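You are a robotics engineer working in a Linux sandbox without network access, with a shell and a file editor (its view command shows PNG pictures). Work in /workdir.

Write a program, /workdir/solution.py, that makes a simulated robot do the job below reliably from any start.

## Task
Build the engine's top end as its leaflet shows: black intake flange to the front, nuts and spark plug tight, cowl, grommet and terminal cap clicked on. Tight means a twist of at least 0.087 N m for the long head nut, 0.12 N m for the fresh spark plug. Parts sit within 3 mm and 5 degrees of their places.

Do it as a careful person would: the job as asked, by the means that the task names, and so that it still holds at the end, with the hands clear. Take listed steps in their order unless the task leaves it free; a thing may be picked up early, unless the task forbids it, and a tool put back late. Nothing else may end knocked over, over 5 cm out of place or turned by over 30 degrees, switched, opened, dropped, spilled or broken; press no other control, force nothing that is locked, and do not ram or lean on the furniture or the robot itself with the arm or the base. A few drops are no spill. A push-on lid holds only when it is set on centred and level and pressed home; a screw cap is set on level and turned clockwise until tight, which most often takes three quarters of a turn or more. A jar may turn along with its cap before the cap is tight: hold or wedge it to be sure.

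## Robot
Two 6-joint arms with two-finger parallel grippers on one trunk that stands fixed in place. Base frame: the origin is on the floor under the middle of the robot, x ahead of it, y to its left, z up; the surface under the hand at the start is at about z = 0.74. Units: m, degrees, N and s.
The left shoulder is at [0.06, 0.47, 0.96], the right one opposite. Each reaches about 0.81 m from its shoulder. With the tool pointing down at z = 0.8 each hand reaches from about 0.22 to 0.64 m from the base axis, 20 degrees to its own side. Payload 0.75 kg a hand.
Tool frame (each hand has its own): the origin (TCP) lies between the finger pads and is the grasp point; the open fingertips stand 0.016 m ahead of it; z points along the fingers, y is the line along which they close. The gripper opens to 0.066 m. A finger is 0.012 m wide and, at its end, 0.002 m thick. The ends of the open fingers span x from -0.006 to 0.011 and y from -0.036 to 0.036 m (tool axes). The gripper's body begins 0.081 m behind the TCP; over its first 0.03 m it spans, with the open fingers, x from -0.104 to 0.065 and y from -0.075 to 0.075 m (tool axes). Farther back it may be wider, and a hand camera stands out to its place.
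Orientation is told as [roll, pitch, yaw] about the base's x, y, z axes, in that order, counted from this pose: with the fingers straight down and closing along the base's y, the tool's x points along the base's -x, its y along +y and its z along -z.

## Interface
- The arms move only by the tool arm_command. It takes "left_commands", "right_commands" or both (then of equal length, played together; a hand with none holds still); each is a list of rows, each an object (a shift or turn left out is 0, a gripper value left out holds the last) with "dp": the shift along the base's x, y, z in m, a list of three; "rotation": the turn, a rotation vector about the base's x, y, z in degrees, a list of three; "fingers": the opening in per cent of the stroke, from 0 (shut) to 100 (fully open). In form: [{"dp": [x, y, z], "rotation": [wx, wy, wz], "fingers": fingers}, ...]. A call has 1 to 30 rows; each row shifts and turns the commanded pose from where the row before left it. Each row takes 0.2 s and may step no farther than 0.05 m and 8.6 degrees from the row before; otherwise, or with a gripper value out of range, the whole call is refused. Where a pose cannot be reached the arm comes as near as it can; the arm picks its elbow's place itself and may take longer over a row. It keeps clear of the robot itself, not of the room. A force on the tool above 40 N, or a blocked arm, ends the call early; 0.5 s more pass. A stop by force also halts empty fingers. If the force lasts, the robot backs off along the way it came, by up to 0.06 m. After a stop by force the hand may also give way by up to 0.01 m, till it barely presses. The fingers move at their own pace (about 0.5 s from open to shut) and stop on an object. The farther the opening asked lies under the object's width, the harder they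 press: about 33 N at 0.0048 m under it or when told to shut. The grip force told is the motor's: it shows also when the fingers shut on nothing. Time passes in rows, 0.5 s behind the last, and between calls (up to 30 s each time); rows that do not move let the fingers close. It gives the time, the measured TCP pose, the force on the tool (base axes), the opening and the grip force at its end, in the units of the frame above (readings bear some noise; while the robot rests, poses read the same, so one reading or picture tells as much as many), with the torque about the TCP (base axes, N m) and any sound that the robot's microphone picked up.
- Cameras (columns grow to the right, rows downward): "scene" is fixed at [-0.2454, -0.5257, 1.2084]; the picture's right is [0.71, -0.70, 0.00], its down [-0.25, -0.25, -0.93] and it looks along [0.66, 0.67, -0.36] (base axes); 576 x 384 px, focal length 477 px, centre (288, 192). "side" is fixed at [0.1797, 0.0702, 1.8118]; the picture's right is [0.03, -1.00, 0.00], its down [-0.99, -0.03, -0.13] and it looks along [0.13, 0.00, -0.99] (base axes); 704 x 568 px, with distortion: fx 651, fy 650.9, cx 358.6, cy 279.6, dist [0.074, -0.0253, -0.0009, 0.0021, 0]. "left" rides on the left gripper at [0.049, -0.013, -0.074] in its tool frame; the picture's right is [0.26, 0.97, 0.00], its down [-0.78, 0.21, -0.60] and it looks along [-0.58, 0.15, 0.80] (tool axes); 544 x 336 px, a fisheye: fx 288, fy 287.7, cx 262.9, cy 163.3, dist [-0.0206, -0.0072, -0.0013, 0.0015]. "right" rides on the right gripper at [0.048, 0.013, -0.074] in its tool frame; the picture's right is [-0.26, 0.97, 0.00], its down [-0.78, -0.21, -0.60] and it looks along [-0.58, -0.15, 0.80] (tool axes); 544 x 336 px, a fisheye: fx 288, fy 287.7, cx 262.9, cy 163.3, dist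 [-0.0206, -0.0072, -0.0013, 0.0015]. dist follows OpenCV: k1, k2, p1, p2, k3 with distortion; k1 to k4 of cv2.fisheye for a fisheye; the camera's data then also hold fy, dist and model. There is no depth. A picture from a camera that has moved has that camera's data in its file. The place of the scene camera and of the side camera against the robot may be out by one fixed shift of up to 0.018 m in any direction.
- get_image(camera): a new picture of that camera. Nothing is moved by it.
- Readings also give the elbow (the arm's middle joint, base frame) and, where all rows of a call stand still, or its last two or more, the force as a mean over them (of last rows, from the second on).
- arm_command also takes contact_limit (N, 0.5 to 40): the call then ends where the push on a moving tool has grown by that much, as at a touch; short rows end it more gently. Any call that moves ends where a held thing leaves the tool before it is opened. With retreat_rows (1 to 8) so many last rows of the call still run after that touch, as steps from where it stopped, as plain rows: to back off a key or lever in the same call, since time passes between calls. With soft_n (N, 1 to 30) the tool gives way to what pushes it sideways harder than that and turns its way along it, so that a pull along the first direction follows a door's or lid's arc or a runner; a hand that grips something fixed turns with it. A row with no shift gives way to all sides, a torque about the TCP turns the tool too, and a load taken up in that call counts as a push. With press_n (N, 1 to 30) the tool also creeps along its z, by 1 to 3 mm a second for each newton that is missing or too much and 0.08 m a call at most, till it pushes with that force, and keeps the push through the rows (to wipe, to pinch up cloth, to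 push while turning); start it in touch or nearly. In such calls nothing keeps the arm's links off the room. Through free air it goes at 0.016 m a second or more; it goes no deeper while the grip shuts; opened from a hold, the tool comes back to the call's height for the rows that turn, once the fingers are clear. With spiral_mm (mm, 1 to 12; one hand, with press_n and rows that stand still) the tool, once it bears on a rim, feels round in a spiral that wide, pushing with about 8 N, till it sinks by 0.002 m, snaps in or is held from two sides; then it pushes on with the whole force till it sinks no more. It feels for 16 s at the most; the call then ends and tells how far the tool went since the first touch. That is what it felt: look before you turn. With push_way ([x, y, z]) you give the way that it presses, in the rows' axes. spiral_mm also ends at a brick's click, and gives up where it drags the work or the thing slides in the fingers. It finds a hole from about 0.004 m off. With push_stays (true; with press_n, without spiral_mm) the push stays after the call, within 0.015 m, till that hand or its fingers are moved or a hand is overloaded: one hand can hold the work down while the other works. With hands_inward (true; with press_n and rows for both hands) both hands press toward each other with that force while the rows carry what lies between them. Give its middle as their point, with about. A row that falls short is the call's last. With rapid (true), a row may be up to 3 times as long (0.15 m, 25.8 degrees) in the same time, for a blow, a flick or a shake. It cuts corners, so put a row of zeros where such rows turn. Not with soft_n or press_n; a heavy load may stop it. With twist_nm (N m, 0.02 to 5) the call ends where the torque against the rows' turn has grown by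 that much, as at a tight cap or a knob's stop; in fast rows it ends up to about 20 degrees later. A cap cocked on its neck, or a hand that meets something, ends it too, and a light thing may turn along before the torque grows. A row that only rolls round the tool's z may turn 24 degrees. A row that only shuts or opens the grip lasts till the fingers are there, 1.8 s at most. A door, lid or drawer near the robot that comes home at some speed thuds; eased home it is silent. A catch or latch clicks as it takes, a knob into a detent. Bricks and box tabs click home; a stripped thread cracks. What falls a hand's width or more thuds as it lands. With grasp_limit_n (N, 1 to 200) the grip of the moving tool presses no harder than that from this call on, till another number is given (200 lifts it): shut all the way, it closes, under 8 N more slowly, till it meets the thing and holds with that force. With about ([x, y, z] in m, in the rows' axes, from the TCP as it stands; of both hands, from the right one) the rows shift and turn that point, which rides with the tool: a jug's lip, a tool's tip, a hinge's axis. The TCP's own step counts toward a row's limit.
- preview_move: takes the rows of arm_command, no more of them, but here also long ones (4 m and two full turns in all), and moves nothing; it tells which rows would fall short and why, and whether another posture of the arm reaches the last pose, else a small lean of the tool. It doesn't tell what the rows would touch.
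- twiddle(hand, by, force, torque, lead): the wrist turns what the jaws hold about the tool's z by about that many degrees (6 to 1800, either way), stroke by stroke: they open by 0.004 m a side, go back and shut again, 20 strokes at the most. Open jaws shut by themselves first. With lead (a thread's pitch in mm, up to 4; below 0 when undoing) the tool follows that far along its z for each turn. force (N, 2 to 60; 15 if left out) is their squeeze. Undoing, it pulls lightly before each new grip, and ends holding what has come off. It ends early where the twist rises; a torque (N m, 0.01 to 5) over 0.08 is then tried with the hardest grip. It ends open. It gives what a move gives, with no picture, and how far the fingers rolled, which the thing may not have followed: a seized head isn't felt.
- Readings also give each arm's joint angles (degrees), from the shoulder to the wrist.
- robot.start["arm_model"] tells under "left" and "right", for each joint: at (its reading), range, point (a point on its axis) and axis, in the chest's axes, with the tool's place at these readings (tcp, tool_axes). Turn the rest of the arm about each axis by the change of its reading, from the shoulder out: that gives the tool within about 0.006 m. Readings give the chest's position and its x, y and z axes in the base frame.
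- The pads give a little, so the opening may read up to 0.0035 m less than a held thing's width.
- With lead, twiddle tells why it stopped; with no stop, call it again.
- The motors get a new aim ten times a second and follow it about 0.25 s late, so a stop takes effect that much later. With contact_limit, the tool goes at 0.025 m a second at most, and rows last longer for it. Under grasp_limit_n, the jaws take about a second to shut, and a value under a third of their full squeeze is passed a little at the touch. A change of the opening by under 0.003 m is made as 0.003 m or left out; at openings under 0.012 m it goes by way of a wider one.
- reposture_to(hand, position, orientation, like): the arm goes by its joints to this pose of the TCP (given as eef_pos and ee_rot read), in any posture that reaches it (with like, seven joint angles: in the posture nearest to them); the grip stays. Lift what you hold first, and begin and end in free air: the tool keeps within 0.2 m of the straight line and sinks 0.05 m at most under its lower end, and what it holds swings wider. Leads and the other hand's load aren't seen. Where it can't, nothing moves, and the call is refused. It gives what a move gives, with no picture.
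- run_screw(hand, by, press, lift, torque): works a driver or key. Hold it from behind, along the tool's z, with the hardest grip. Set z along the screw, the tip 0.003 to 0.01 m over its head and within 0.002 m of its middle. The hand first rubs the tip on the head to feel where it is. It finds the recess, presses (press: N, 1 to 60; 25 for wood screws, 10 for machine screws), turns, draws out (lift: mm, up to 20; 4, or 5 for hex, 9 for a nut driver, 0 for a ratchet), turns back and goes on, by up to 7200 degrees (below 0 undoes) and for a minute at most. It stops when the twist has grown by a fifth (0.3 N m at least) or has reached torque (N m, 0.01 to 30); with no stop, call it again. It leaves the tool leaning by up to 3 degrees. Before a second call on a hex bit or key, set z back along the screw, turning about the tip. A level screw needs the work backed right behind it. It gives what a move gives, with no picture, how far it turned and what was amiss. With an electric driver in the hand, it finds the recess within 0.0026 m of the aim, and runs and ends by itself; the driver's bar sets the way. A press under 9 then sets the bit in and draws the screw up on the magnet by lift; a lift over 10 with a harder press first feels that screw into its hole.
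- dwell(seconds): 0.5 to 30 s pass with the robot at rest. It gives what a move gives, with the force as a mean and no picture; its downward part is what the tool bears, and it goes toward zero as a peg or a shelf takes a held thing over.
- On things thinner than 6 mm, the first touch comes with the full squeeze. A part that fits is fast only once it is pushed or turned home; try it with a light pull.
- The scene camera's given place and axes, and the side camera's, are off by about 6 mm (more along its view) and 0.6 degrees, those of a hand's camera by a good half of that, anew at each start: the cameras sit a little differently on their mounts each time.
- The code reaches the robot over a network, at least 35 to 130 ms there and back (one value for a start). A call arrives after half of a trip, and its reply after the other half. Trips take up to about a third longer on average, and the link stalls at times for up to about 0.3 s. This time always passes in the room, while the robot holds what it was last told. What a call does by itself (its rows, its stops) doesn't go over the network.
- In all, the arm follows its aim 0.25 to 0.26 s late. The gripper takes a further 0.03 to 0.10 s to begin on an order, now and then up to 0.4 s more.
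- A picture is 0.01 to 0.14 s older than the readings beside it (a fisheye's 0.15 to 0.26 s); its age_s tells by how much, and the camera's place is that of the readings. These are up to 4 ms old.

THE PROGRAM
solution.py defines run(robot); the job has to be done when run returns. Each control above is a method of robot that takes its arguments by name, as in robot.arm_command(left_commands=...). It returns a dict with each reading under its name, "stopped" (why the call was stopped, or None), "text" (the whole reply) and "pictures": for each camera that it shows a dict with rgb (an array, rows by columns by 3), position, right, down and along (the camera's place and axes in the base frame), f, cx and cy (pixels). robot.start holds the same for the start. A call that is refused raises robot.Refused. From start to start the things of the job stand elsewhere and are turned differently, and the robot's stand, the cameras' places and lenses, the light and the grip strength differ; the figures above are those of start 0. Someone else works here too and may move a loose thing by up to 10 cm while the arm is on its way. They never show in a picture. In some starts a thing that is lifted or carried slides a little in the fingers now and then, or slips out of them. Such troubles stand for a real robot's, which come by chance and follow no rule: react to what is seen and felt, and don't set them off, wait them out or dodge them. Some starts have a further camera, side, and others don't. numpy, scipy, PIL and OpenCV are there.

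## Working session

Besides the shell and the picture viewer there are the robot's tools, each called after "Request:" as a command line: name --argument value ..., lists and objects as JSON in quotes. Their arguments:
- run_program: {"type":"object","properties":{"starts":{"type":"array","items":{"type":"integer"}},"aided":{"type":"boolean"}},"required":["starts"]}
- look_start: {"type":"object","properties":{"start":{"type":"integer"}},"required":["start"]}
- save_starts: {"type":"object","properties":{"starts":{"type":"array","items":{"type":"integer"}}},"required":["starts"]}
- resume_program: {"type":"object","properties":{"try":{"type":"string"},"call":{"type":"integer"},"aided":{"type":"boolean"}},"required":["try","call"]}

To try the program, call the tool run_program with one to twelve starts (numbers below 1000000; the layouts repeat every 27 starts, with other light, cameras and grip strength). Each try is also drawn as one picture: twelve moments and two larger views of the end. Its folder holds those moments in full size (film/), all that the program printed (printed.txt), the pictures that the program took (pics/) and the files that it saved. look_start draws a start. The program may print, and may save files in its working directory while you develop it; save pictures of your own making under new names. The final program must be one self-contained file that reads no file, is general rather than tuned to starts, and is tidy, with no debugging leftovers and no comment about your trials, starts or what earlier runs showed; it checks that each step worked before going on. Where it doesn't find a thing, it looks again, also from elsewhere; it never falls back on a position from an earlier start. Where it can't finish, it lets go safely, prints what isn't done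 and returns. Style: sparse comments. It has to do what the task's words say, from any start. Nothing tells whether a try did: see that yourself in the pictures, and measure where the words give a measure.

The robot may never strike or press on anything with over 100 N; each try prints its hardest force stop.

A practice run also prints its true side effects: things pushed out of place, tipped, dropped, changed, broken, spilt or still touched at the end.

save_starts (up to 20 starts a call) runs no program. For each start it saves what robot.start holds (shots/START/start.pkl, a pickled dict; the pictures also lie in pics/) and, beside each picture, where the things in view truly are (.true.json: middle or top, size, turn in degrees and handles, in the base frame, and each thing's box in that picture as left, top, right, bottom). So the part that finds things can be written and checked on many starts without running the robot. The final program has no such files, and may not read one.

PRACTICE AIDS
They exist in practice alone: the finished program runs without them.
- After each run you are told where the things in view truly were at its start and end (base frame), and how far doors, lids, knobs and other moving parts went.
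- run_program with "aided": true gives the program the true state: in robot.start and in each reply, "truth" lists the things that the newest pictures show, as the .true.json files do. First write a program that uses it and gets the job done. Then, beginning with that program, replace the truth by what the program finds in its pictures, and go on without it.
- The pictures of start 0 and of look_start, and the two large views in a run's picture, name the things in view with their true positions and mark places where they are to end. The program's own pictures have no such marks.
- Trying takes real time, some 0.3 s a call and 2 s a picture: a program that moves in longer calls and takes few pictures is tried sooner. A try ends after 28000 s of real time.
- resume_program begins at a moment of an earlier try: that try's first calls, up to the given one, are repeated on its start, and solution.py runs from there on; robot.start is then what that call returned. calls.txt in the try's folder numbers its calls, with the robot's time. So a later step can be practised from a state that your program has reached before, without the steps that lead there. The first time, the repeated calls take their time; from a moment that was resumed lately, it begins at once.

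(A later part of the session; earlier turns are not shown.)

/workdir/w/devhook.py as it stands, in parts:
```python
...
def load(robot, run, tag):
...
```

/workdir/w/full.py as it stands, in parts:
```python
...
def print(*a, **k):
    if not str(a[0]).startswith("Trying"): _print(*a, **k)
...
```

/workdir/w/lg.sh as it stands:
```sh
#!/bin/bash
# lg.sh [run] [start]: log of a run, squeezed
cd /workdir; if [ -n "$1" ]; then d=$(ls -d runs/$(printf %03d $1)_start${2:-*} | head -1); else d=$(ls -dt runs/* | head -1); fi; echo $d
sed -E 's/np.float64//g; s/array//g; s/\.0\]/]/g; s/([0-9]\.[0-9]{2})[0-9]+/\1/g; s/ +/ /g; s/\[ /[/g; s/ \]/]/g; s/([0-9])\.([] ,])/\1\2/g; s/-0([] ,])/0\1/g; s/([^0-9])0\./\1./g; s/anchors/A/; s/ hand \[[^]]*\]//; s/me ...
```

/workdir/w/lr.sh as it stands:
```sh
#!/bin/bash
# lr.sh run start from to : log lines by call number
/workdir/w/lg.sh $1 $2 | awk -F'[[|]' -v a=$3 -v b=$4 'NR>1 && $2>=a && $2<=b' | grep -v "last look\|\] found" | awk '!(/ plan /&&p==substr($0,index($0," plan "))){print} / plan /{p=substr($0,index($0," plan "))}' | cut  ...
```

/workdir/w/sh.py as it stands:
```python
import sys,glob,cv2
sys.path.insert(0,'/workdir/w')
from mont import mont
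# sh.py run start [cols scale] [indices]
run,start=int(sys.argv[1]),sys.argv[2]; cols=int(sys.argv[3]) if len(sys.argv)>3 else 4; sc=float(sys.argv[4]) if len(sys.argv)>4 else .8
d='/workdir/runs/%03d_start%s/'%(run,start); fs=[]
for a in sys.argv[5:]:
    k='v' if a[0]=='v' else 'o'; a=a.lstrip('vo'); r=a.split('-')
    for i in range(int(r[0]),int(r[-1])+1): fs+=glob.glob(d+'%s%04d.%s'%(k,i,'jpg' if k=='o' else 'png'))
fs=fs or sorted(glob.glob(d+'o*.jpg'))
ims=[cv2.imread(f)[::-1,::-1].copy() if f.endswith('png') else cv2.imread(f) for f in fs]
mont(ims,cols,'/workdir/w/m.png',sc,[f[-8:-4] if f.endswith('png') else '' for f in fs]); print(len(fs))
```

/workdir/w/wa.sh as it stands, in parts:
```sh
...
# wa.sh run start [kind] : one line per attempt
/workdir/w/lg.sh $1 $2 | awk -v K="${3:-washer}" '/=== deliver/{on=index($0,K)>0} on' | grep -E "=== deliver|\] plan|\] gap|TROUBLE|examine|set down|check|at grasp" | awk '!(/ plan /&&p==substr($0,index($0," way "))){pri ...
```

```bash
cd /workdir; w/lr.sh 58 327 825 895 200; python - <<'E'
import pickle,glob,numpy as np
for n in range(155,166):
    d=pickle.load(open('/workdir/runs/058_start327/v%04d.pkl'%n,'rb'))
    print(n,d['call'],d['side'],[(t['name'],np.round(np.array(t['centre'])*1e3-[440,30,740]),t.get('tilt')) for t in d['truth'] if t['name'] in('red cowl',) or 'cap' in t['name']])
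E
python w/sh.py 58 327 3 1 v157-163
```

```text
[825|157] plan terminal cap right cost 2296 direct 2857 pick 2238 way 8 w 17.4 end 0 tilt 90 stage [-95 -274 9] lean 90
[834|159] examine terminal cap right [((.74), ([-.74, -.31, .48]), 90)] TRUE[46 -312 9] err[-1.3 -.9 -.1] tilt 90
[846|162] mark -.12
[846|162] plan terminal cap right cost 1732 direct 2038 pick 1674 way 9 w 17.4 end 0 tilt 84 stage [-95 -274 9] lean 90
[863|163] land 3 [9.7 2.5 12] [-4.8 -1.2 -4.1] q2 82 lively 5.6 F [-5 -1 2]
[872|163] land 3 [-.7 0 -1] [-.3 .6 0] q2 82 lively 5.6 F [-5 -1 1]
[873|163] gap 16.8 for 17.4 force 32.9 miss [-.6 .6 -.5]
[881|164] M .70/43 A .65 grip [.1 -2.2 -.7 -.3 0 4.2] at [-93.2 -272.7 26.3] lean 92.2 gap 16.8 F [-1 -1 -3] TRUE[-101 -259 27] err[-.4 .3 -1.3] tilt 88
[888|164] land 2 [.2 0 .3] [.1 .4 .6] q2 117 lively 5.8 F [-2 -2 4]
[888|164] set down [.2 -.1 .2 .1 .4 -.4] F [-2 -2 4]
[892|164] === deliver 15 terminal cap t=1221 real 1589
[892|164] plan terminal cap right cost 21 direct 21 pick 17 way 32 w 17.4 end 0 tilt 54 
155 821 right [('red cowl', array([   4., -278.,   21.]), 0), ('terminal cap', array([  46., -312.,    9.]), 90)]
156 825 right [('red cowl', array([   4., -278.,   21.]), 0), ('terminal cap', array([  46., -312.,    9.]), 90)]
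157 830 right [('red cowl', array([   4., -278.,   21.]), 0), ('terminal cap', array([  46., -312.,    9.]), 90)]
158 834 right [('red cowl', array([   4., -278.,   21.]), 0), ('terminal cap', array([  46., -312.,    9.]), 90)]
159 838 right [('red cowl', array([   4., -278.,   21.]), 0), ('terminal cap', array([  46., -312.,    9.]), 90)]
160 842 right [('red cowl', array([   4., -278.,   21.]), 0), ('terminal cap', array([  46., -312.,    9.]), 90)]
161 846 right [('red cowl', array([   4., -278.,   21.]), 0), ('terminal cap', array([  46., -312.,    9.]), 90)]
162 850 right [('red cowl', array([   4., -278.,   21.]), 0), ('terminal cap', array([  46., -312.,    9.]), 90)]
163 881 right [('red cowl', array([  12., -277.,   33.]), 90), ('terminal cap', array([-101., -259.,   27.]), 88)]
164 897 right [('red cowl', array([  12., -277.,   33.]), 90), ('terminal cap', array([-104., -261.,    9.]), 90)]
165 901 right [('red cowl', array([  12., -277.,   33.]), 90), ('terminal cap', array([-104., -261.,    9.]), 90)]
7
```

View /workdir/w/m.png

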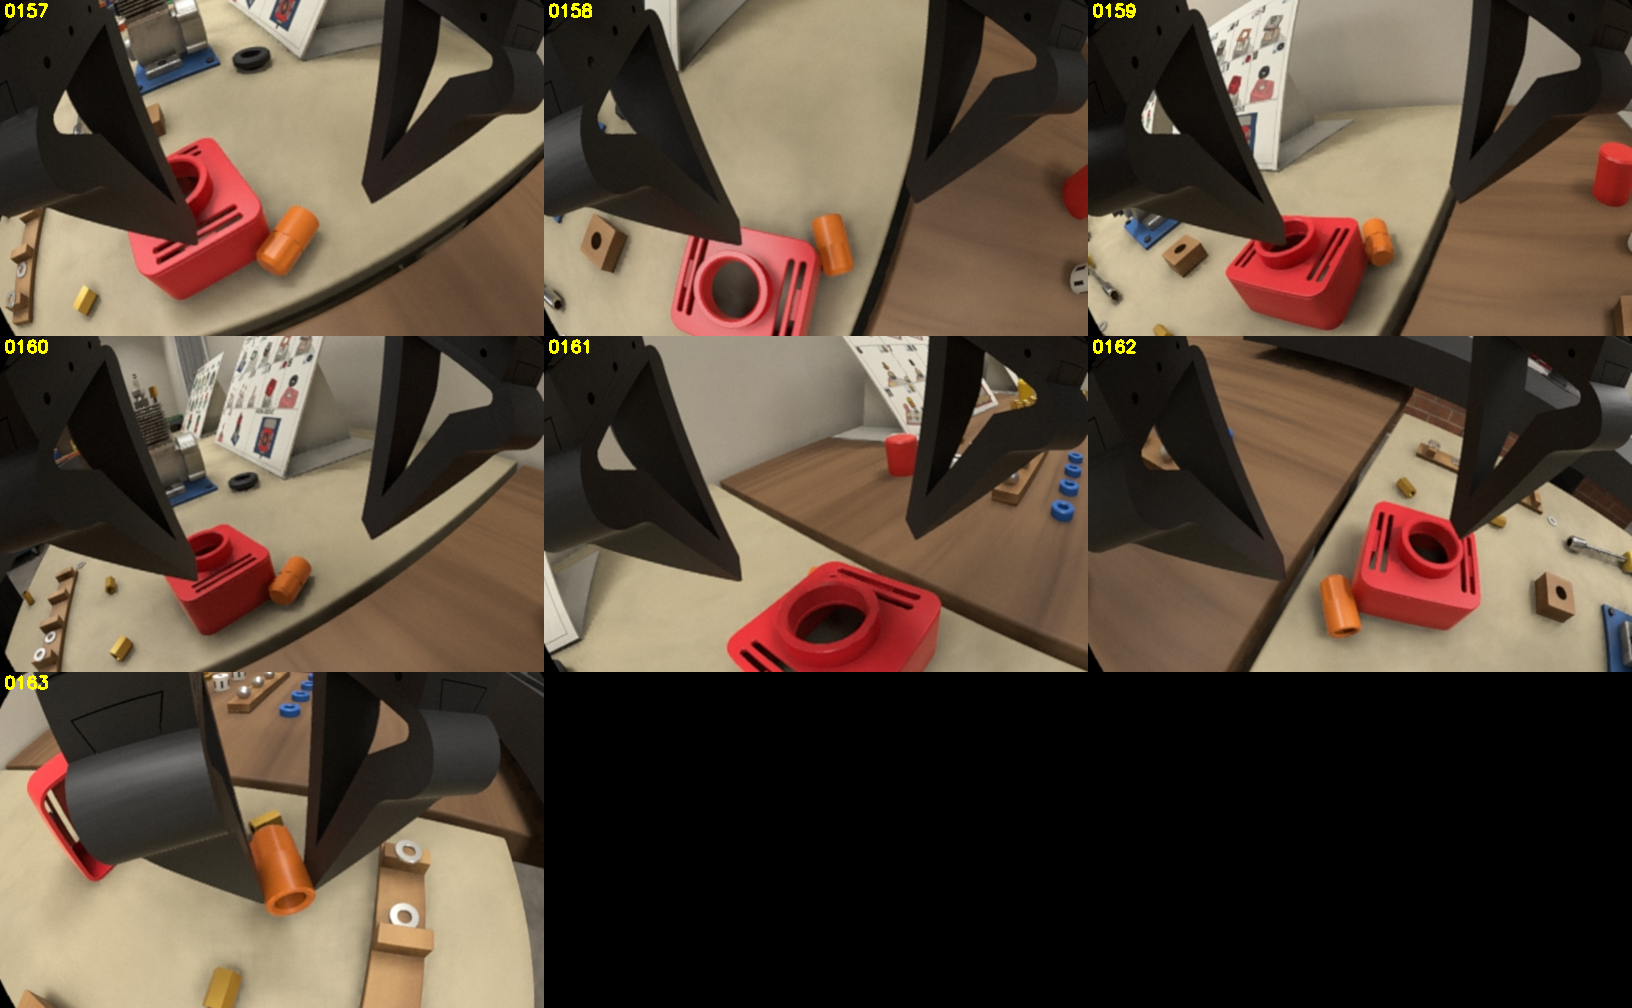

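```bash
cd /workdir; for s in 328 336; do echo "#### $s"; w/lg.sh 58 $s | awk '/=== deliver/{on=index($0,"cap")>0} on' | grep -E "===|STOP|DROP|TROUBLE|search|found t|check|plan" | awk '!(/ plan /&&p==substr($0,index($0," way "))){print} / plan /{p=substr($0,index($0," way "))}' | cut -c1-170 | head -36; done
```

```text
#### 328
[841|153] === deliver 15 terminal cap t=1134 real 1480
[841|153] plan terminal cap right cost 8 direct 8 pick 8 way 27 w 17.4 end 0 tilt 24 
[868|156] DROP terminal cap [14 -26 244]
[869|156] TROUBLE the part was dropped on purpose
[887|158] check terminal cap .16 [-.5 -2.7 1.9] lean 1.4 yaw 44 TRUE[-532 -72 -591] err[531.9 69 791.1] tilt 90
[887|158] TROUBLE the terminal cap is not on its seat
[887|158] === deliver 15 terminal cap t=1199 real 1546
[887|158] search 4 (260, False) [0 -3]
[901|160] found terminal cap []
[901|160] search 18 (280, False) [-30 30]
[975|177] found terminal cap []
[975|177] search 6 (230, True) [0 -3]
[983|178] found terminal cap []
[983|178] STOPPED the terminal cap cannot be found
#### 336
[1006|183] === deliver 15 terminal cap t=1386 real 1904
[1006|183] plan terminal cap right cost 11 direct 11 pick 11 way 29 w 17.4 end 0 tilt 36 
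[1031|186] DROP terminal cap [31 -24 230]
[1032|186] TROUBLE the part was dropped on purpose
[1050|188] check terminal cap .17 [-.2 -.2 5.2] lean 1.6 yaw 44 unseen
[1050|188] TROUBLE the terminal cap is not on its seat
[1050|188] === deliver 15 terminal cap t=1446 real 1969
[1050|188] search 4 (260, False) [-1 0]
[1064|190] found terminal cap [((.82), ([100, -66, 9]), 90)]
[1064|190] plan terminal cap right cost 138 direct inf pick 70 way 45 w 17.4 end 0 tilt 132 stage [-103 -192 9] lean 90
[1073|192] plan terminal cap right cost 47 direct 47 pick 44 way 15 w 17.4 end 0 tilt 48 
[1140|205] check terminal cap .86 [-.5 .2 4.8] lean .1 yaw -83 TRUE[-1 0 202] err[-.1 .6 1] tilt 0
[1140|205] TROUBLE the terminal cap is not on its seat
[1140|205] === deliver 15 terminal cap t=1561 real 2159
[1140|205] plan terminal cap left cost 7 direct 7 pick 7 way 27 w 17.4 end 0 tilt 24 
[1151|207] TROUBLE the terminal cap is no longer where it was
[1151|207] === deliver 15 terminal cap t=1577 real 2177
[1151|207] search 4 (260, False) [-1 1]
[1163|209] found terminal cap []
[1163|209] search 18 (280, False) [-30 30]
[1237|226] found terminal cap []
[1237|226] search 6 (230, True) [-1 0]
[1245|227] found terminal cap []
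[1245|227] STOPPED the terminal cap cannot be found
```

```bash
cd /workdir; for s in 342 344; do echo "#### $s"; w/lg.sh 58 $s | awk '/=== deliver/{on=index($0,"cap")+index($0,"washer")>0} on' | grep -E "===|STOP|DROP|TROUBLE|search|found [tw]|check" | cut -c1-150 | head -48; done
```

```text
#### 342
[360|80] === deliver 15 terminal cap t=433 real 721
[395|85] DROP terminal cap [21 -34 258]
[397|85] TROUBLE the part was dropped on purpose
[415|87] check terminal cap .21 [1.3 -1.1 6.1] lean .5 yaw 6 TRUE[76 -242 9] err[-74.8 241 195.3] tilt 90
[415|87] TROUBLE the terminal cap is not on its seat
[415|87] === deliver 15 terminal cap t=512 real 788
[415|87] search 4 (260, False) [1 -1]
[429|89] found terminal cap []
[429|89] search 18 (280, False) [-30 30]
[503|106] found terminal cap [((.83), ([76, -242, 8]), 90)]
[586|124] check terminal cap .13 [-1 .3 .7] lean .7 yaw -73 TRUE[142 226 9] err[-143 -225.5 189.9] tilt 90
[586|124] TROUBLE the terminal cap is not on its seat
[586|124] === deliver 15 terminal cap t=737 real 1013
[586|124] search 4 (260, False) [-1 1]
[600|126] found terminal cap []
[600|126] search 18 (280, False) [-30 30]
[674|143] found terminal cap [((.81), ([142, 227, 9]), 90)]
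[762|162] check terminal cap .20 [.9 -.2 -2.7] lean 1.4 yaw -31 TRUE[1 0 175] err[-.4 .2 20.5] tilt 1
[762|162] TROUBLE the terminal cap is not on its seat
[762|162] === deliver 15 terminal cap t=964 real 1241
[762|162] search 4 (260, False) [1 0]
[776|164] found terminal cap []
[776|164] search 18 (280, False) [-30 30]
[850|181] found terminal cap []
[850|181] search 6 (230, True) [1 0]
[862|183] found terminal cap []
[862|183] STOPPED the terminal cap cannot be found
[862|183] === deliver 4 washer t=1099 real 1374
[889|186] DROP washer [-11 -31 197]
[890|186] TROUBLE the part was dropped on purpose
[908|188] check washer .26 [-.8 .7 .8] lean 32.0 yaw 34 TRUE[7 -97 1] err[12.6 117.9 146.8] tilt 0
[908|188] TROUBLE the washer is not on its seat
[908|188] === deliver 4 washer t=1168 real 1435
[953|197] TROUBLE the washer does not show in the fingers
[969|197] === deliver 4 washer t=1246 real 1543
[1003|202] TROUBLE the washer does not show in the fingers
[1019|202] === deliver 4 washer t=1315 real 1635
[1058|209] TROUBLE the washer does not show in the fingers
[1058|209] STOPPED the washer could not be fitted
[1389|258] === deliver 6 washer t=1836 real 2157
[1418|261] DROP washer [-29 -66 224]
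[1420|261] TROUBLE the part was dropped on purpose
[1423|261] === deliver 6 washer t=1883 real 2200
[1492|274] check washer .55 [-.8 .6 -.3] lean 1.7 yaw -13 TRUE[-20 20 145] err[-.8 .6 1.8] tilt 0
#### 344
[433|92] === deliver 15 terminal cap t=520 real 842
[460|95] DROP terminal cap [11 -38 214]
[461|95] TROUBLE the part was dropped on purpose
[479|97] check terminal cap .11 [1.4 1.1 .4] lean 1.1 yaw 35 TRUE[12 -408 9] err[-10.3 409.2 189.7] tilt 90
[479|97] TROUBLE the terminal cap is not on its seat
[479|97] === deliver 15 terminal cap t=583 real 895
[479|97] search 4 (260, False) [2 1]
[493|99] found terminal cap []
[493|99] search 18 (280, False) [-30 30]
[567|116] found terminal cap []
[567|116] search 6 (230, True) [2 1]
[575|117] found terminal cap []
[575|117] STOPPED the terminal cap cannot be found
[575|117] === deliver 4 washer t=712 real 1025
[588|120] TROUBLE the washer seems to have moved
[588|120] === deliver 4 washer t=737 real 1046
[617|123] DROP washer [-42 -54 195]
[618|123] TROUBLE the part was dropped on purpose
[636|125] check washer .18 [.1 .1 .3] lean .3 yaw 15 TRUE[-152 -46 1] err[172.1 66.1 146.4] tilt 180
[636|125] TROUBLE the washer is not on its seat
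[636|125] === deliver 4 washer t=803 real 1103
[703|138] check washer .33 [-.8 .9 -.5] lean 1.5 yaw 30 TRUE[20 20 145] err[-.8 .9 1.7] tilt 0
[703|138] TROUBLE the washer is not on its seat
[703|138] === deliver 4 washer t=888 real 1207
[756|149] check washer .50 [0 .8 -.1] lean 1.2 yaw 30 TRUE[20 20 146] err[0 .8 1] tilt 0
[1054|191] === deliver 6 washer t=1384 real 1769
[1080|194] STOP arm_command stopped in row 5 (right hand): the held thing left the tool; the commanded pose is now the Md one []
[1080|194] TROUBLE the washer slipped from the fingers
[1084|194] === deliver 6 washer t=1434 real 1819
[1084|194] search 4 (260, False) [-155 -218]
[1101|198] found terminal cap []
[1101|198] found washer [((.9), ([-154, -224, 7]), 0), ((.85), ([-153, -45, 1]), 2)]
[1149|201] === deliver 6 washer t=1530 real 1918
[1176|204] DROP washer [-55 -19 215]
[1177|204] TROUBLE the part was dropped on purpose
[1195|206] check washer .14 [-.9 -.5 .7] lean 1.0 yaw 12 TRUE[20 20 146] err[-40.9 -.5 1.8] tilt 0
[1195|206] TROUBLE the washer is not on its seat
[1195|206] === deliver 6 washer t=1593 real 1969
[1267|211] TROUBLE the fingers missed the washer
[1267|211] STOPPED the washer could not be fitted
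```

```bash
cd /workdir; for k in "base gasket" barrel "copper gasket" head washer nut "spark plug" cowl grommet "terminal cap"; do echo -n "$k: "; cat runs/05[5-7]_start*/log.txt | grep "check $k" | sed -E "s/.*check $k ([0-9.]+).*/\1/" | sort -n | awk '{a[NR]=$1} END{printf "n=%d  ", NR; for(i=1;i<=8&&i<=NR;i++) printf "%s ", a[i]; print "... med", a[int(NR/2)+1]}'; done; cat runs/05[5-7]_start*/log.txt | grep "check terminal" | cut -c1-90 | head -50 | awk 'NR%2==1' | head -14
```

```text
base gasket: n=24  0.57 0.62 0.62 0.63 0.64 0.65 0.67 0.68 ... med 0.71
barrel: n=24  0.58 0.60 0.64 0.65 0.68 0.68 0.69 0.70 ... med 0.77
copper gasket: n=24  0.55 0.60 0.63 0.65 0.65 0.66 0.66 0.66 ... med 0.70
head: n=24  0.57 0.60 0.61 0.62 0.62 0.63 0.63 0.63 ... med 0.68
washer: n=96  0.50 0.51 0.52 0.53 0.53 0.54 0.54 0.55 ... med 0.66
nut: n=188  0.50 0.56 0.56 0.57 0.58 0.58 0.60 0.60 ... med 0.77
spark plug: n=49  0.51 0.55 0.55 0.57 0.57 0.58 0.61 0.61 ... med 0.65
cowl: n=44  0.61 0.61 0.62 0.62 0.64 0.65 0.67 0.67 ... med 0.75
grommet: n=44  0.75 0.77 0.77 0.79 0.80 0.80 0.81 0.81 ... med 0.83
terminal cap: n=40  0.53 0.57 0.58 0.59 0.61 0.61 0.61 0.61 ... med 0.68
[1900|282] check terminal cap 0.78 [-0.4 -0.9  1.6] lean 1.0 yaw 34 TRUE[  1.   1. 200.] e
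[1920|282] check terminal cap 0.69 [ 0.1 -1.3  2. ] lean 1.2 yaw -59 TRUE[  0.   0. 200.] 
[2181|324] check terminal cap 0.62 [-0.  -1.1  2.2] lean 1.5 yaw 51 TRUE[  1.   1. 200.] e
[2068|296] check terminal cap 0.76 [ 0.1 -1.2  2. ] lean 1.1 yaw 44 TRUE[ -1.   0. 199.] e
[2233|332] check terminal cap 0.78 [-0.6 -0.4  1.8] lean 1.3 yaw -30 TRUE[  0.   0. 200.] 
[1957|276] check terminal cap 0.68 [0.5 0.3 1.8] lean 0.2 yaw 57 TRUE[ -1.   0. 200.] err[
[2269|330] check terminal cap 0.53 [-0.  -0.4  1.7] lean 1.0 yaw 49 TRUE[  0.   0. 200.] e
[1951|295] check terminal cap 0.66 [-0.2 -0.   2. ] lean 1.6 yaw -45 TRUE[  0.   1. 200.] 
[2161|304] check terminal cap 0.77 [0.1 1.  2. ] lean 1.1 yaw 57 TRUE[  1.   0. 200.] err[
[2138|316] check terminal cap 0.62 [-0.7 -0.6  2.1] lean 1.3 yaw 43 TRUE[  0.   0. 200.] e
[1863|263] check terminal cap 0.63 [-0.2 -0.4  1.9] lean 1.0 yaw 58 TRUE[  0.   1. 200.] e
[1839|265] check terminal cap 0.79 [-1.4 -1.4  1. ] lean 3.7 yaw 45 TRUE[  0.   0. 198.] e
[1925|280] check terminal cap 0.62 [ 0.5 -1.2  2. ] lean 1.5 yaw 44 TRUE[  0.  -1. 200.] e
[1930|277] check terminal cap 0.76 [-0.9 -2.   2. ] lean 2.5 yaw 59 TRUE[  0.   0. 200.] e
```

```bash
cd /workdir; for s in 324 325 334 338; do echo "#### $s"; w/lg.sh 58 $s | awk '/=== upset/{on=1} on' | grep -E "===|STOP|TROUBLE|found (barrel|head|cowl|grommet) |check|examine" | sed -E 's/^\[([0-9]+)\|[0-9]+\] === deliver.*/#\1/; s/^\[[0-9|]+\] //; s/examine [a-z ]+(right|left) \[\(\(([.0-9]+)\), \(\[[^]]*\]\), ([0-9]+)\)\].*tilt ([0-9]+)/ex \2 l\3 T\4/; s/check [a-z ]+ ([.0-9]+) .*/SEAT \1/; s/found [a-z]+ /f/' | awk '{ if ($1 ~ /^===/) printf "\n%s ", $0; else printf "%s; ", $0 }' | cut -c1-520; echo; done
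```

```text
#### 324

=== upset barrel 90 (0,) ex .87 l0 T0; 
=== upset barrel 90 (0,) ex .87 l0 T0; #246; f[((.8), ([-32, 154, 24]), 0)]; ex .86 l0 T0; SEAT .77; 
=== upset head 112 (0, 90, 180, 270) ex .77 l1 T0; #383; f[((.75), ([44, 270, 14]), 180)]; ex .88 l179 T180; TROUBLE the head seems to have moved; #413; examine head left [] TRUE[-9 297 14] err[52.9 -26.6 -.3] yaw -2 tilt 180; TROUBLE the head is no longer where it was; #422; f[((.93), ([-10, 297, 14]), 179)]; ex .9 l179 T180; #479; examine head left [] TRUE[4 230 14] err[-18.8 -18 20] yaw 1 tilt 0; TROUBLE the head is no longer where it was; #488; f[((.83), ([4, 230, 13]), 0)]; ex .8 l1 T0; SEAT .63; 
=== upset cowl 90 (0, 180) ex .84 l0 T0; #599; f[((.81), ([-174, 79, 31]), 90)]; ex .76 l90 T90; ex .83 l90 T90; SEAT .72; 
=== upset grommet 112 (0, 180) ex .88 l0 T0; #735; f[((.74), ([-50, -252, 7]), 178)]; examine grommet right [((.79), ([-.71, -.19, .37]), 179)] unseen; #791; examine grommet right [] TRUE[17 -220 7] err[22.3 -2.6 13.2] tilt 0; TROUBLE the grommet is no longer where it was; #801; f[((.95), ([17, -220, 7]), 0)]; ex .86 l0 T0; SEAT .83; 

#### 325

=== upset barrel 90 (90, 270) ex .86 l0 T0; 
=== upset barrel 90 (90, 270) ex .88 l0 T0; #253; f[((.62), ([77, 183, 32]), 90)]; ex .83 l90 T90; SEAT .85; 
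=== upset head 90 (0, 90, 180, 270) ex .83 l1 T0; #389; f[((.67), ([95, 212, 28]), 91)]; ex .57 l90 T90; SEAT .64; 
=== upset cowl 90 (90, 270) ex .86 l0 T0; #508; f[((.77), ([-54, 125, 35]), 91)]; ex .84 l90 T90; STOP reposture_to stopped (left hand): the held thing left the tool; the commanded pose is now the Md one []; TROUBLE the cowl slipped from the fingers; #555; f[((.83), ([-56, 222, 20]), 0)]; ex .84 l0 T0; SEAT .71; 
=== upset grommet 112 (0, 180) ex .91 l0 T0; TROUBLE upset the fingers missed the grommet; #660; ex .94 l0 T0; STOP arm_command stopped in row 2 (right hand): the held thing left the tool; the commanded pose is now the Md one []; SEAT .91; 

#### 334

=== upset barrel 90 (180,) ex .85 l0 T0; 
=== upset barrel 90 (180,) ex .86 l0 T0; #253; f[((.84), ([61, 244, 24]), 0)]; ex .85 l0 T0; SEAT .72; 
=== upset head 112 (0, 90, 180, 270) ex .83 l0 T0; #384; f[((.7), ([36, 279, 14]), 178)]; ex .91 l179 T180; #441; examine head left [] TRUE[-49 220 14] err[34.5 35.8 20] yaw 1 tilt 0; TROUBLE the head is no longer where it was; #450; f[((.85), ([-49, 220, 13]), 0)]; ex .82 l0 T0; SEAT .59; 
=== upset cowl 90 (0, 180) ex .85 l1 T0; #567; f[((.93), ([-56, 125, 32]), 90)]; ex .83 l90 T90; SEAT .65; 
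=== upset grommet 90 (0, 180) ex .9 l0 T0; #704; f[((.66), ([-9, -245, 20]), 91)]; ex .73 l90 T90; STOP reposture_to stopped (right hand): the held thing left the tool; the commanded pose is now the Md one []; TROUBLE the grommet slipped from the fingers; #751; f[((.93), ([20, -243, 6]), 1)]; ex .86 l0 T0; SEAT .88; 

#### 338

=== upset barrel 90 (0,) ex .84 l0 T0; 
=== upset barrel 90 (0,) ex .84 l0 T0; #264; f[((.87), ([107, 150, 24]), 0)]; examine barrel left [] TRUE[20 194 24] err[90.3 -43.3 0] yaw -4 tilt 0; TROUBLE the barrel is no longer where it was; #290; f[((.8), ([17, 194, 24]), 1)]; ex .84 l0 T0; SEAT .77; 
=== upset head 90 (0, 90, 180, 270) ex .71 l1 T0; #419; f[((.59), ([-6, 183, 28]), 91)]; ex .66 l90 T90; #469; ex .68 l90 T90; SEAT .63; 
=== upset cowl 90 (90, 270) ex .82 l0 T0; #571; f[((.77), ([-164, 72, 35]), 89)]; ex .73 l90 T90; TROUBLE the fingers missed the cowl; #620; ex .78 l90 T90; SEAT .66; 
=== upset grommet 112 (0, 180) ex .91 l0 T0; TROUBLE upset the fingers missed the grommet; #720; ex .93 l1 T0; SEAT .84; 
```

```bash
cd /workdir; cat w/ed.py; cat w/src/a_geom.py w/src/h_start.py
```

```text
def sub(f,a,b,n=1):
    f=f if '/' in f or f.endswith('.py') else __import__('glob').glob('/workdir/w/src/%s_*.py'%f)[0]
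    s=open(f).read(); assert s.count(a)>=1,(f,a); assert n!=1 or s.count(a)==1,(f,a,s.count(a)); open(f,'w').write(s.replace(a,b))
def between(f,a,b,new):
    f=f if '/' in f or f.endswith('.py') else __import__('glob').glob('/workdir/w/src/%s_*.py'%f)[0]
    s=open(f).read(); assert s.count(a)==1,(f,a,s.count(a)); i=s.index(a); j=s.index(b,i+1) if b else len(s); open(f,'w').write(s[:i]+new+s[j:])
"""Builds the top end of a small engine with two arms and their hand cameras.

Lengths are in mm. The world frame stands on the table under the cylinder's axis, x toward the leaflet.
"""
from functools import cached_property, lru_cache
from itertools import islice

import cv2
import numpy as np
from scipy.ndimage import maximum_filter
from scipy.optimize import least_squares
from scipy.spatial.transform import Rotation


class Trouble(Exception):
    """A step did not go as it should."""


class Missing(Trouble):
    """A part is nowhere to be seen."""


# ---------------------------------------------------------------- poses

def shift(x=0.0, y=0.0, z=0.0):
    T = np.eye(4)
    T[:3, 3] = x, y, z
    return T


def turn(axis, degrees):
    a = np.radians(degrees)
    T = np.zeros(np.shape(a) + (4, 4)) + np.eye(4)
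    i, j = {'x': (1, 2), 'y': (2, 0), 'z': (0, 1)}[axis]
    T[..., i, i] = T[..., j, j] = np.cos(a)
    T[..., j, i] = np.sin(a)
    T[..., i, j] = -np.sin(a)
    return T


def inverse(T):
    return np.linalg.inv(T)


def carry(T, points):
    return np.asarray(points) @ np.swapaxes(T[..., :3, :3], -1, -2) + (T[:3, 3] if T.ndim == 2 else T[..., None, :3, 3])


def nudged(T, d):
    """T turned about its own origin by d[:3] (degrees) and shifted by d[3:], both in the parent's axes."""
    out = T.copy()
    out[:3, :3] = cv2.Rodrigues(np.radians(np.array(d[:3], float)))[0] @ T[:3, :3]
    out[:3, 3] += d[3:]
    return out


def offset(A, B):
    """The nudge that takes B to A."""
    rotation = Rotation.from_matrix(A[..., :3, :3] @ np.swapaxes(B[..., :3, :3], -1, -2))
    return np.concatenate([rotation.as_rotvec(degrees=True), A[..., :3, 3] - B[..., :3, 3]], -1)


def norm(v):
    return np.sqrt(np.einsum('...i,...i->...', v, v))


def unit(v):
    return v / (norm(v)[..., None] + 1e-12)


def heading(v):
    return np.degrees(np.arctan2(v[..., 1], v[..., 0]))


def lean(T):
    """Angle between a pose's z and the upright."""
    return np.degrees(np.arccos(np.clip(T[..., 2, 2], -1, 1)))


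def wrapped(degrees, period=360.0):
    return (degrees + period / 2) % period - period / 2


DOWN = turn('y', 180)
EVERY_15 = turn('z', np.arange(0, 360, 15))
LEANS = np.array([turn('z', way) @ turn('y', angle) @ turn('z', -way) for angle in range(25) for way in range(0, 360, 45)])


# ---------------------------------------------------------------- arm geometry, from the shoulder

UPPER_ARM, ELBOW_SET, FOREARM, HAND = 300.0, 59.55, 300.0, 199.72
JOINT_LOW = np.array([-170, -95, 25, -165, 12, -168])
JOINT_HIGH = np.array([170, 68, 165, 165, 121, 168])


def links(q):
    """Poses of the elbow, the wrist and the tool."""
    q = np.moveaxis(np.asarray(q, float), -1, 0)
    elbow = turn('z', q[0]) @ turn('y', q[1]) @ shift(ELBOW_SET, 0, UPPER_ARM) @ turn('y', q[2])
    wrist = elbow @ shift(z=FOREARM) @ turn('z', q[3]) @ turn('y', q[4])
    return elbow, wrist, wrist @ turn('z', q[5]) @ shift(z=HAND)


def joints_for(T):
    """Joint angles for tool poses, elbow up and wrist bent forward; the arm is stretched where they are out of reach."""
    w = T[..., :3, 3] - HAND * T[..., :3, 2]
    upper, bend = np.hypot(UPPER_ARM, ELBOW_SET), np.arctan2(ELBOW_SET, UPPER_ARM)
    c = (norm(w) ** 2 - upper ** 2 - FOREARM ** 2) / (2 * upper * FOREARM)
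    e = np.arccos(np.clip(c, -1, 1))
    q0 = heading(w)
    q1 = np.degrees(np.arctan2(norm(w[..., :2]), w[..., 2])
                    - np.arctan2(FOREARM * np.sin(e), upper + FOREARM * np.cos(e)) - bend)
    q2 = np.degrees(e + bend)
    M = turn('y', -q1 - q2) @ turn('z', -q0) @ T
    return np.stack([q0, q1, q2, heading(M[..., :2, 2]), lean(M),
                     np.degrees(np.arctan2(M[..., 2, 1], -M[..., 2, 0]))], -1)


def joint_margin(q):
    return np.minimum(q - JOINT_LOW, JOINT_HIGH - q).min(-1)


def weight_torques(q):
    """Rough torque of the arm's own weight on each joint, N m."""
    q = np.asarray(q, float)
    elbow, wrist, tool = links(q)
    e, w = elbow[..., :3, 3], wrist[..., :3, 3]
    hand = (tool @ [-10, 0, -90, 1])[..., :3]
    masses = [(1, 0.8, 0.7 * e), (2, 0.75, 0.45 * e + 0.55 * w), (5, 0.75, hand)]
    joints = [(1, 0 * e, elbow[..., :3, 1]), (2, e, elbow[..., :3, 1]), (3, e, elbow[..., :3, 2]), (4, w, wrist[..., :3, 1])]
    out = np.zeros_like(q)
    for j, origin, axis in joints:
        for last, mass, centre in masses:
            if last >= j:
                arm = centre - origin
                out[..., j] += mass * 9.81e-3 * (arm[..., 0] * axis[..., 1] - arm[..., 1] * axis[..., 0])
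    return out


# ---------------------------------------------------------------- getting to know the arms

def fit_fingers(arm):
    """Finds where the camera truly sits against the fingers."""
    views = []
    for gap in WIDE, 34:
        arm.fingers(gap)
        views.append(arm.look())
    arm.fingers(WIDE)
    hand = Frame(np.eye(4))
    camera, pairs = Frame(arm.mount, parent=hand), []
    for view in views:
        view.camera = camera
        view.clear[3:-3, 3:-3] = True
        pairs.append((view, Frame(np.eye(4), finger_lines(view.gap), hand)))
    best, expected = (0.0, arm.mount), {camera: (arm.mount, spread(1.0, 4.0))}
    for guess in np.r_[np.zeros((1, 3)), 4 * np.eye(3), -4 * np.eye(3)]:
        camera.local = shift(*guess) @ arm.mount
        support, _ = refine(pairs, expected, reaches=(24, 18, 14, 10, 8, 6, 4, 3, 2, 1.5, 1.5))
        best = max(best, (share(support), camera.local), key=lambda b: b[0])
        if best[0] > 0.85:
            break
    if best[0] > 0.7:
        arm.mount = best[1]
    return best[0] > 0.7


def fit_view(view, bodies, blockers=(), reach=6, turns=(0,)):
    """Corrects the hand's pose in a view by things whose places are known. Gives the support and the information."""
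    start, best = view.hand.local, None
    edges = np.concatenate([np.c_[carry(b.pose, e[:, :3]), e[:, 3:] @ b.pose[:3, :3].T]
                            for b in bodies for e in [view.outline(b, list(bodies) + list(blockers))]])
    if len(edges) < 30:
        return 0.0, np.zeros((6, 6))
    middle, eye, shifts = edges[:, :3].mean(0), view.eye, square_grid(reach).reshape(-1, 2)

    def swung(T, rotation):
        return shift(*eye) @ nudged(np.eye(4), np.r_[rotation, 0, 0, 0]) @ shift(*-eye) @ T
    for angle in turns:
        view.hand.local = swung(start, unit(middle - eye) * angle)
        scores, here = view.matches(np.eye(4), edges, shifts), view.project(middle)
        if best is None or scores.max() > best[0]:
            there = here + shifts[scores.argmax()]
            best = scores.max(), swung(view.hand.local, np.degrees(np.cross(view.ray(there), view.ray(here))))
    view.hand.local = best[1]
    loose = spread(reach / 8, reach / 3)
    reaches = (8, 6, 5) * (reach > 20) + (4, 3, 2, 1.5, 1.5)
    support, information = refine([(view, b) for b in bodies], {view.hand: (start, loose)}, blockers, reaches)
    return share(support), information


def camera_poses(arm, target, distances, elevations, azimuths, rolls):
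    """Hand poses whose camera has the target just clear of the fingertips, and the numbers that made each."""
    grid = np.stack(np.meshgrid(distances, elevations, azimuths, rolls, indexing='ij'), -1).reshape(-1, 4)
    way = unit(TIP + [8, 0, 10] - arm.mount[:3, 3])
    aim = np.eye(4)
    aim[:3, :3] = np.array([np.cross([0, 1, 0], way), np.cross(way, np.cross([0, 1, 0], way)), way])
    aim[:3, :3] = unit(aim[:3, :3])
    back = np.zeros((len(grid), 4, 4)) + np.eye(4)
    back[:, 2, 3] = -grid[:, 0]
    return tool_pose(target, grid[:, 2], 90 - grid[:, 1], grid[:, 3]) @ back @ aim @ shift(*-arm.mount[:3, 3]), grid


def aim(arm, target, distance, elevation, azimuth, roll=0):
    """Looks at the target from above all things, as nearly from there as the arm can."""
    azimuth += heading(np.subtract(target, arm.base[:3, 3]))
    poses, grid = camera_poses(arm, target, distance + np.array([0, 30, 60]), elevation + np.arange(-24, 25, 6),
                               azimuth + np.arange(-20, 21, 10), [roll])
    Q = arm.calibration.joints(poses)
    cost = norm((grid - [distance, elevation, azimuth, roll]) / [3, 1, 1, 1])
    cost[(joint_margin(Q) < 4) | (poses[:, 2, 3] < STUD_TOP + 45)] = np.inf
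    if np.isinf(cost.min()):
        return None
    sweep(arm, arc(arm.q, Q[cost.argmin()]))
    return arm.look()


def blue_patches(view):
    """Middle and size of each blue patch on the table, the largest first."""
    _, red, blue = np.moveaxis(view.tints, -1, 0)
    mask = ((blue - red > 0.75) & (blue > 0.35) & view.clear).astype(np.uint8)
    count, labels = cv2.connectedComponents(cv2.dilate(mask, np.ones((15, 15), np.uint8)))
    for k in np.argsort(-np.bincount(labels[mask > 0], minlength=count))[:4]:
        uv = np.argwhere((labels == k) & (mask > 0))[:, ::-1]
        if len(uv) > 120:
            middle, size, _ = cv2.minAreaRect(view.on_level(uv, 5)[:, :2].astype(np.float32))
            if norm(np.array(middle)) < 240:
                yield np.array(middle), size


def find_engine(arm, engine):
    """Sets the world frame by the engine on its blue plate."""
    targets, tried = [(0, 20), (-60, -80), (-60, 120), (80, -80), (80, 120)], []
    while targets:
        tried.append(targets.pop(0))
        view = aim(arm, (*tried[-1], 0), 400, 55, 0)
        for middle, size in blue_patches(view) if view else []:
            if norm(np.subtract(tried, middle)).min() > 20:
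                targets.insert(0, middle)
            if 85 < min(size) and max(size) < 165:
                start, moved = view.hand.local, shift(*[9.75, 0] - middle)
                view.hand.local = moved @ start
                support, information = fit_view(view, [engine], reach=30, turns=np.arange(-12, 13, 3))
                if support > 0.55:
                    arm.calibration = Calibration(moved @ arm.calibration.shoulder)
                    arm.calibration.learn(view.q, view.hand.local, information)
                    return True
                view.hand.local = start
    return False


def calibrate(arm, engine):
    for place in ((300, 55, 0, 0), (260, 65, 30, 0), (260, 60, -30, 0), (240, 75, 0, 60), (240, 75, 0, -60), (230, 45, 20, 20),
                  (230, 40, -25, -20), (210, 55, 45, 0), (300, 35, 0, 0), (210, 55, -45, 0), (190, 50, 0, 0)):
        view = aim(arm, (0, 0, 85), *place)
        if view:
            early = len(arm.calibration.sights) < 6
            support, information = fit_view(view, [engine], reach=40 if early else 12, turns=np.arange(-6, 7, 3) if early else (0,))
            if support > 0.6:
                arm.calibration.learn(view.q, view.hand.local, information)
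    return len(arm.calibration.sights) >= 7
```

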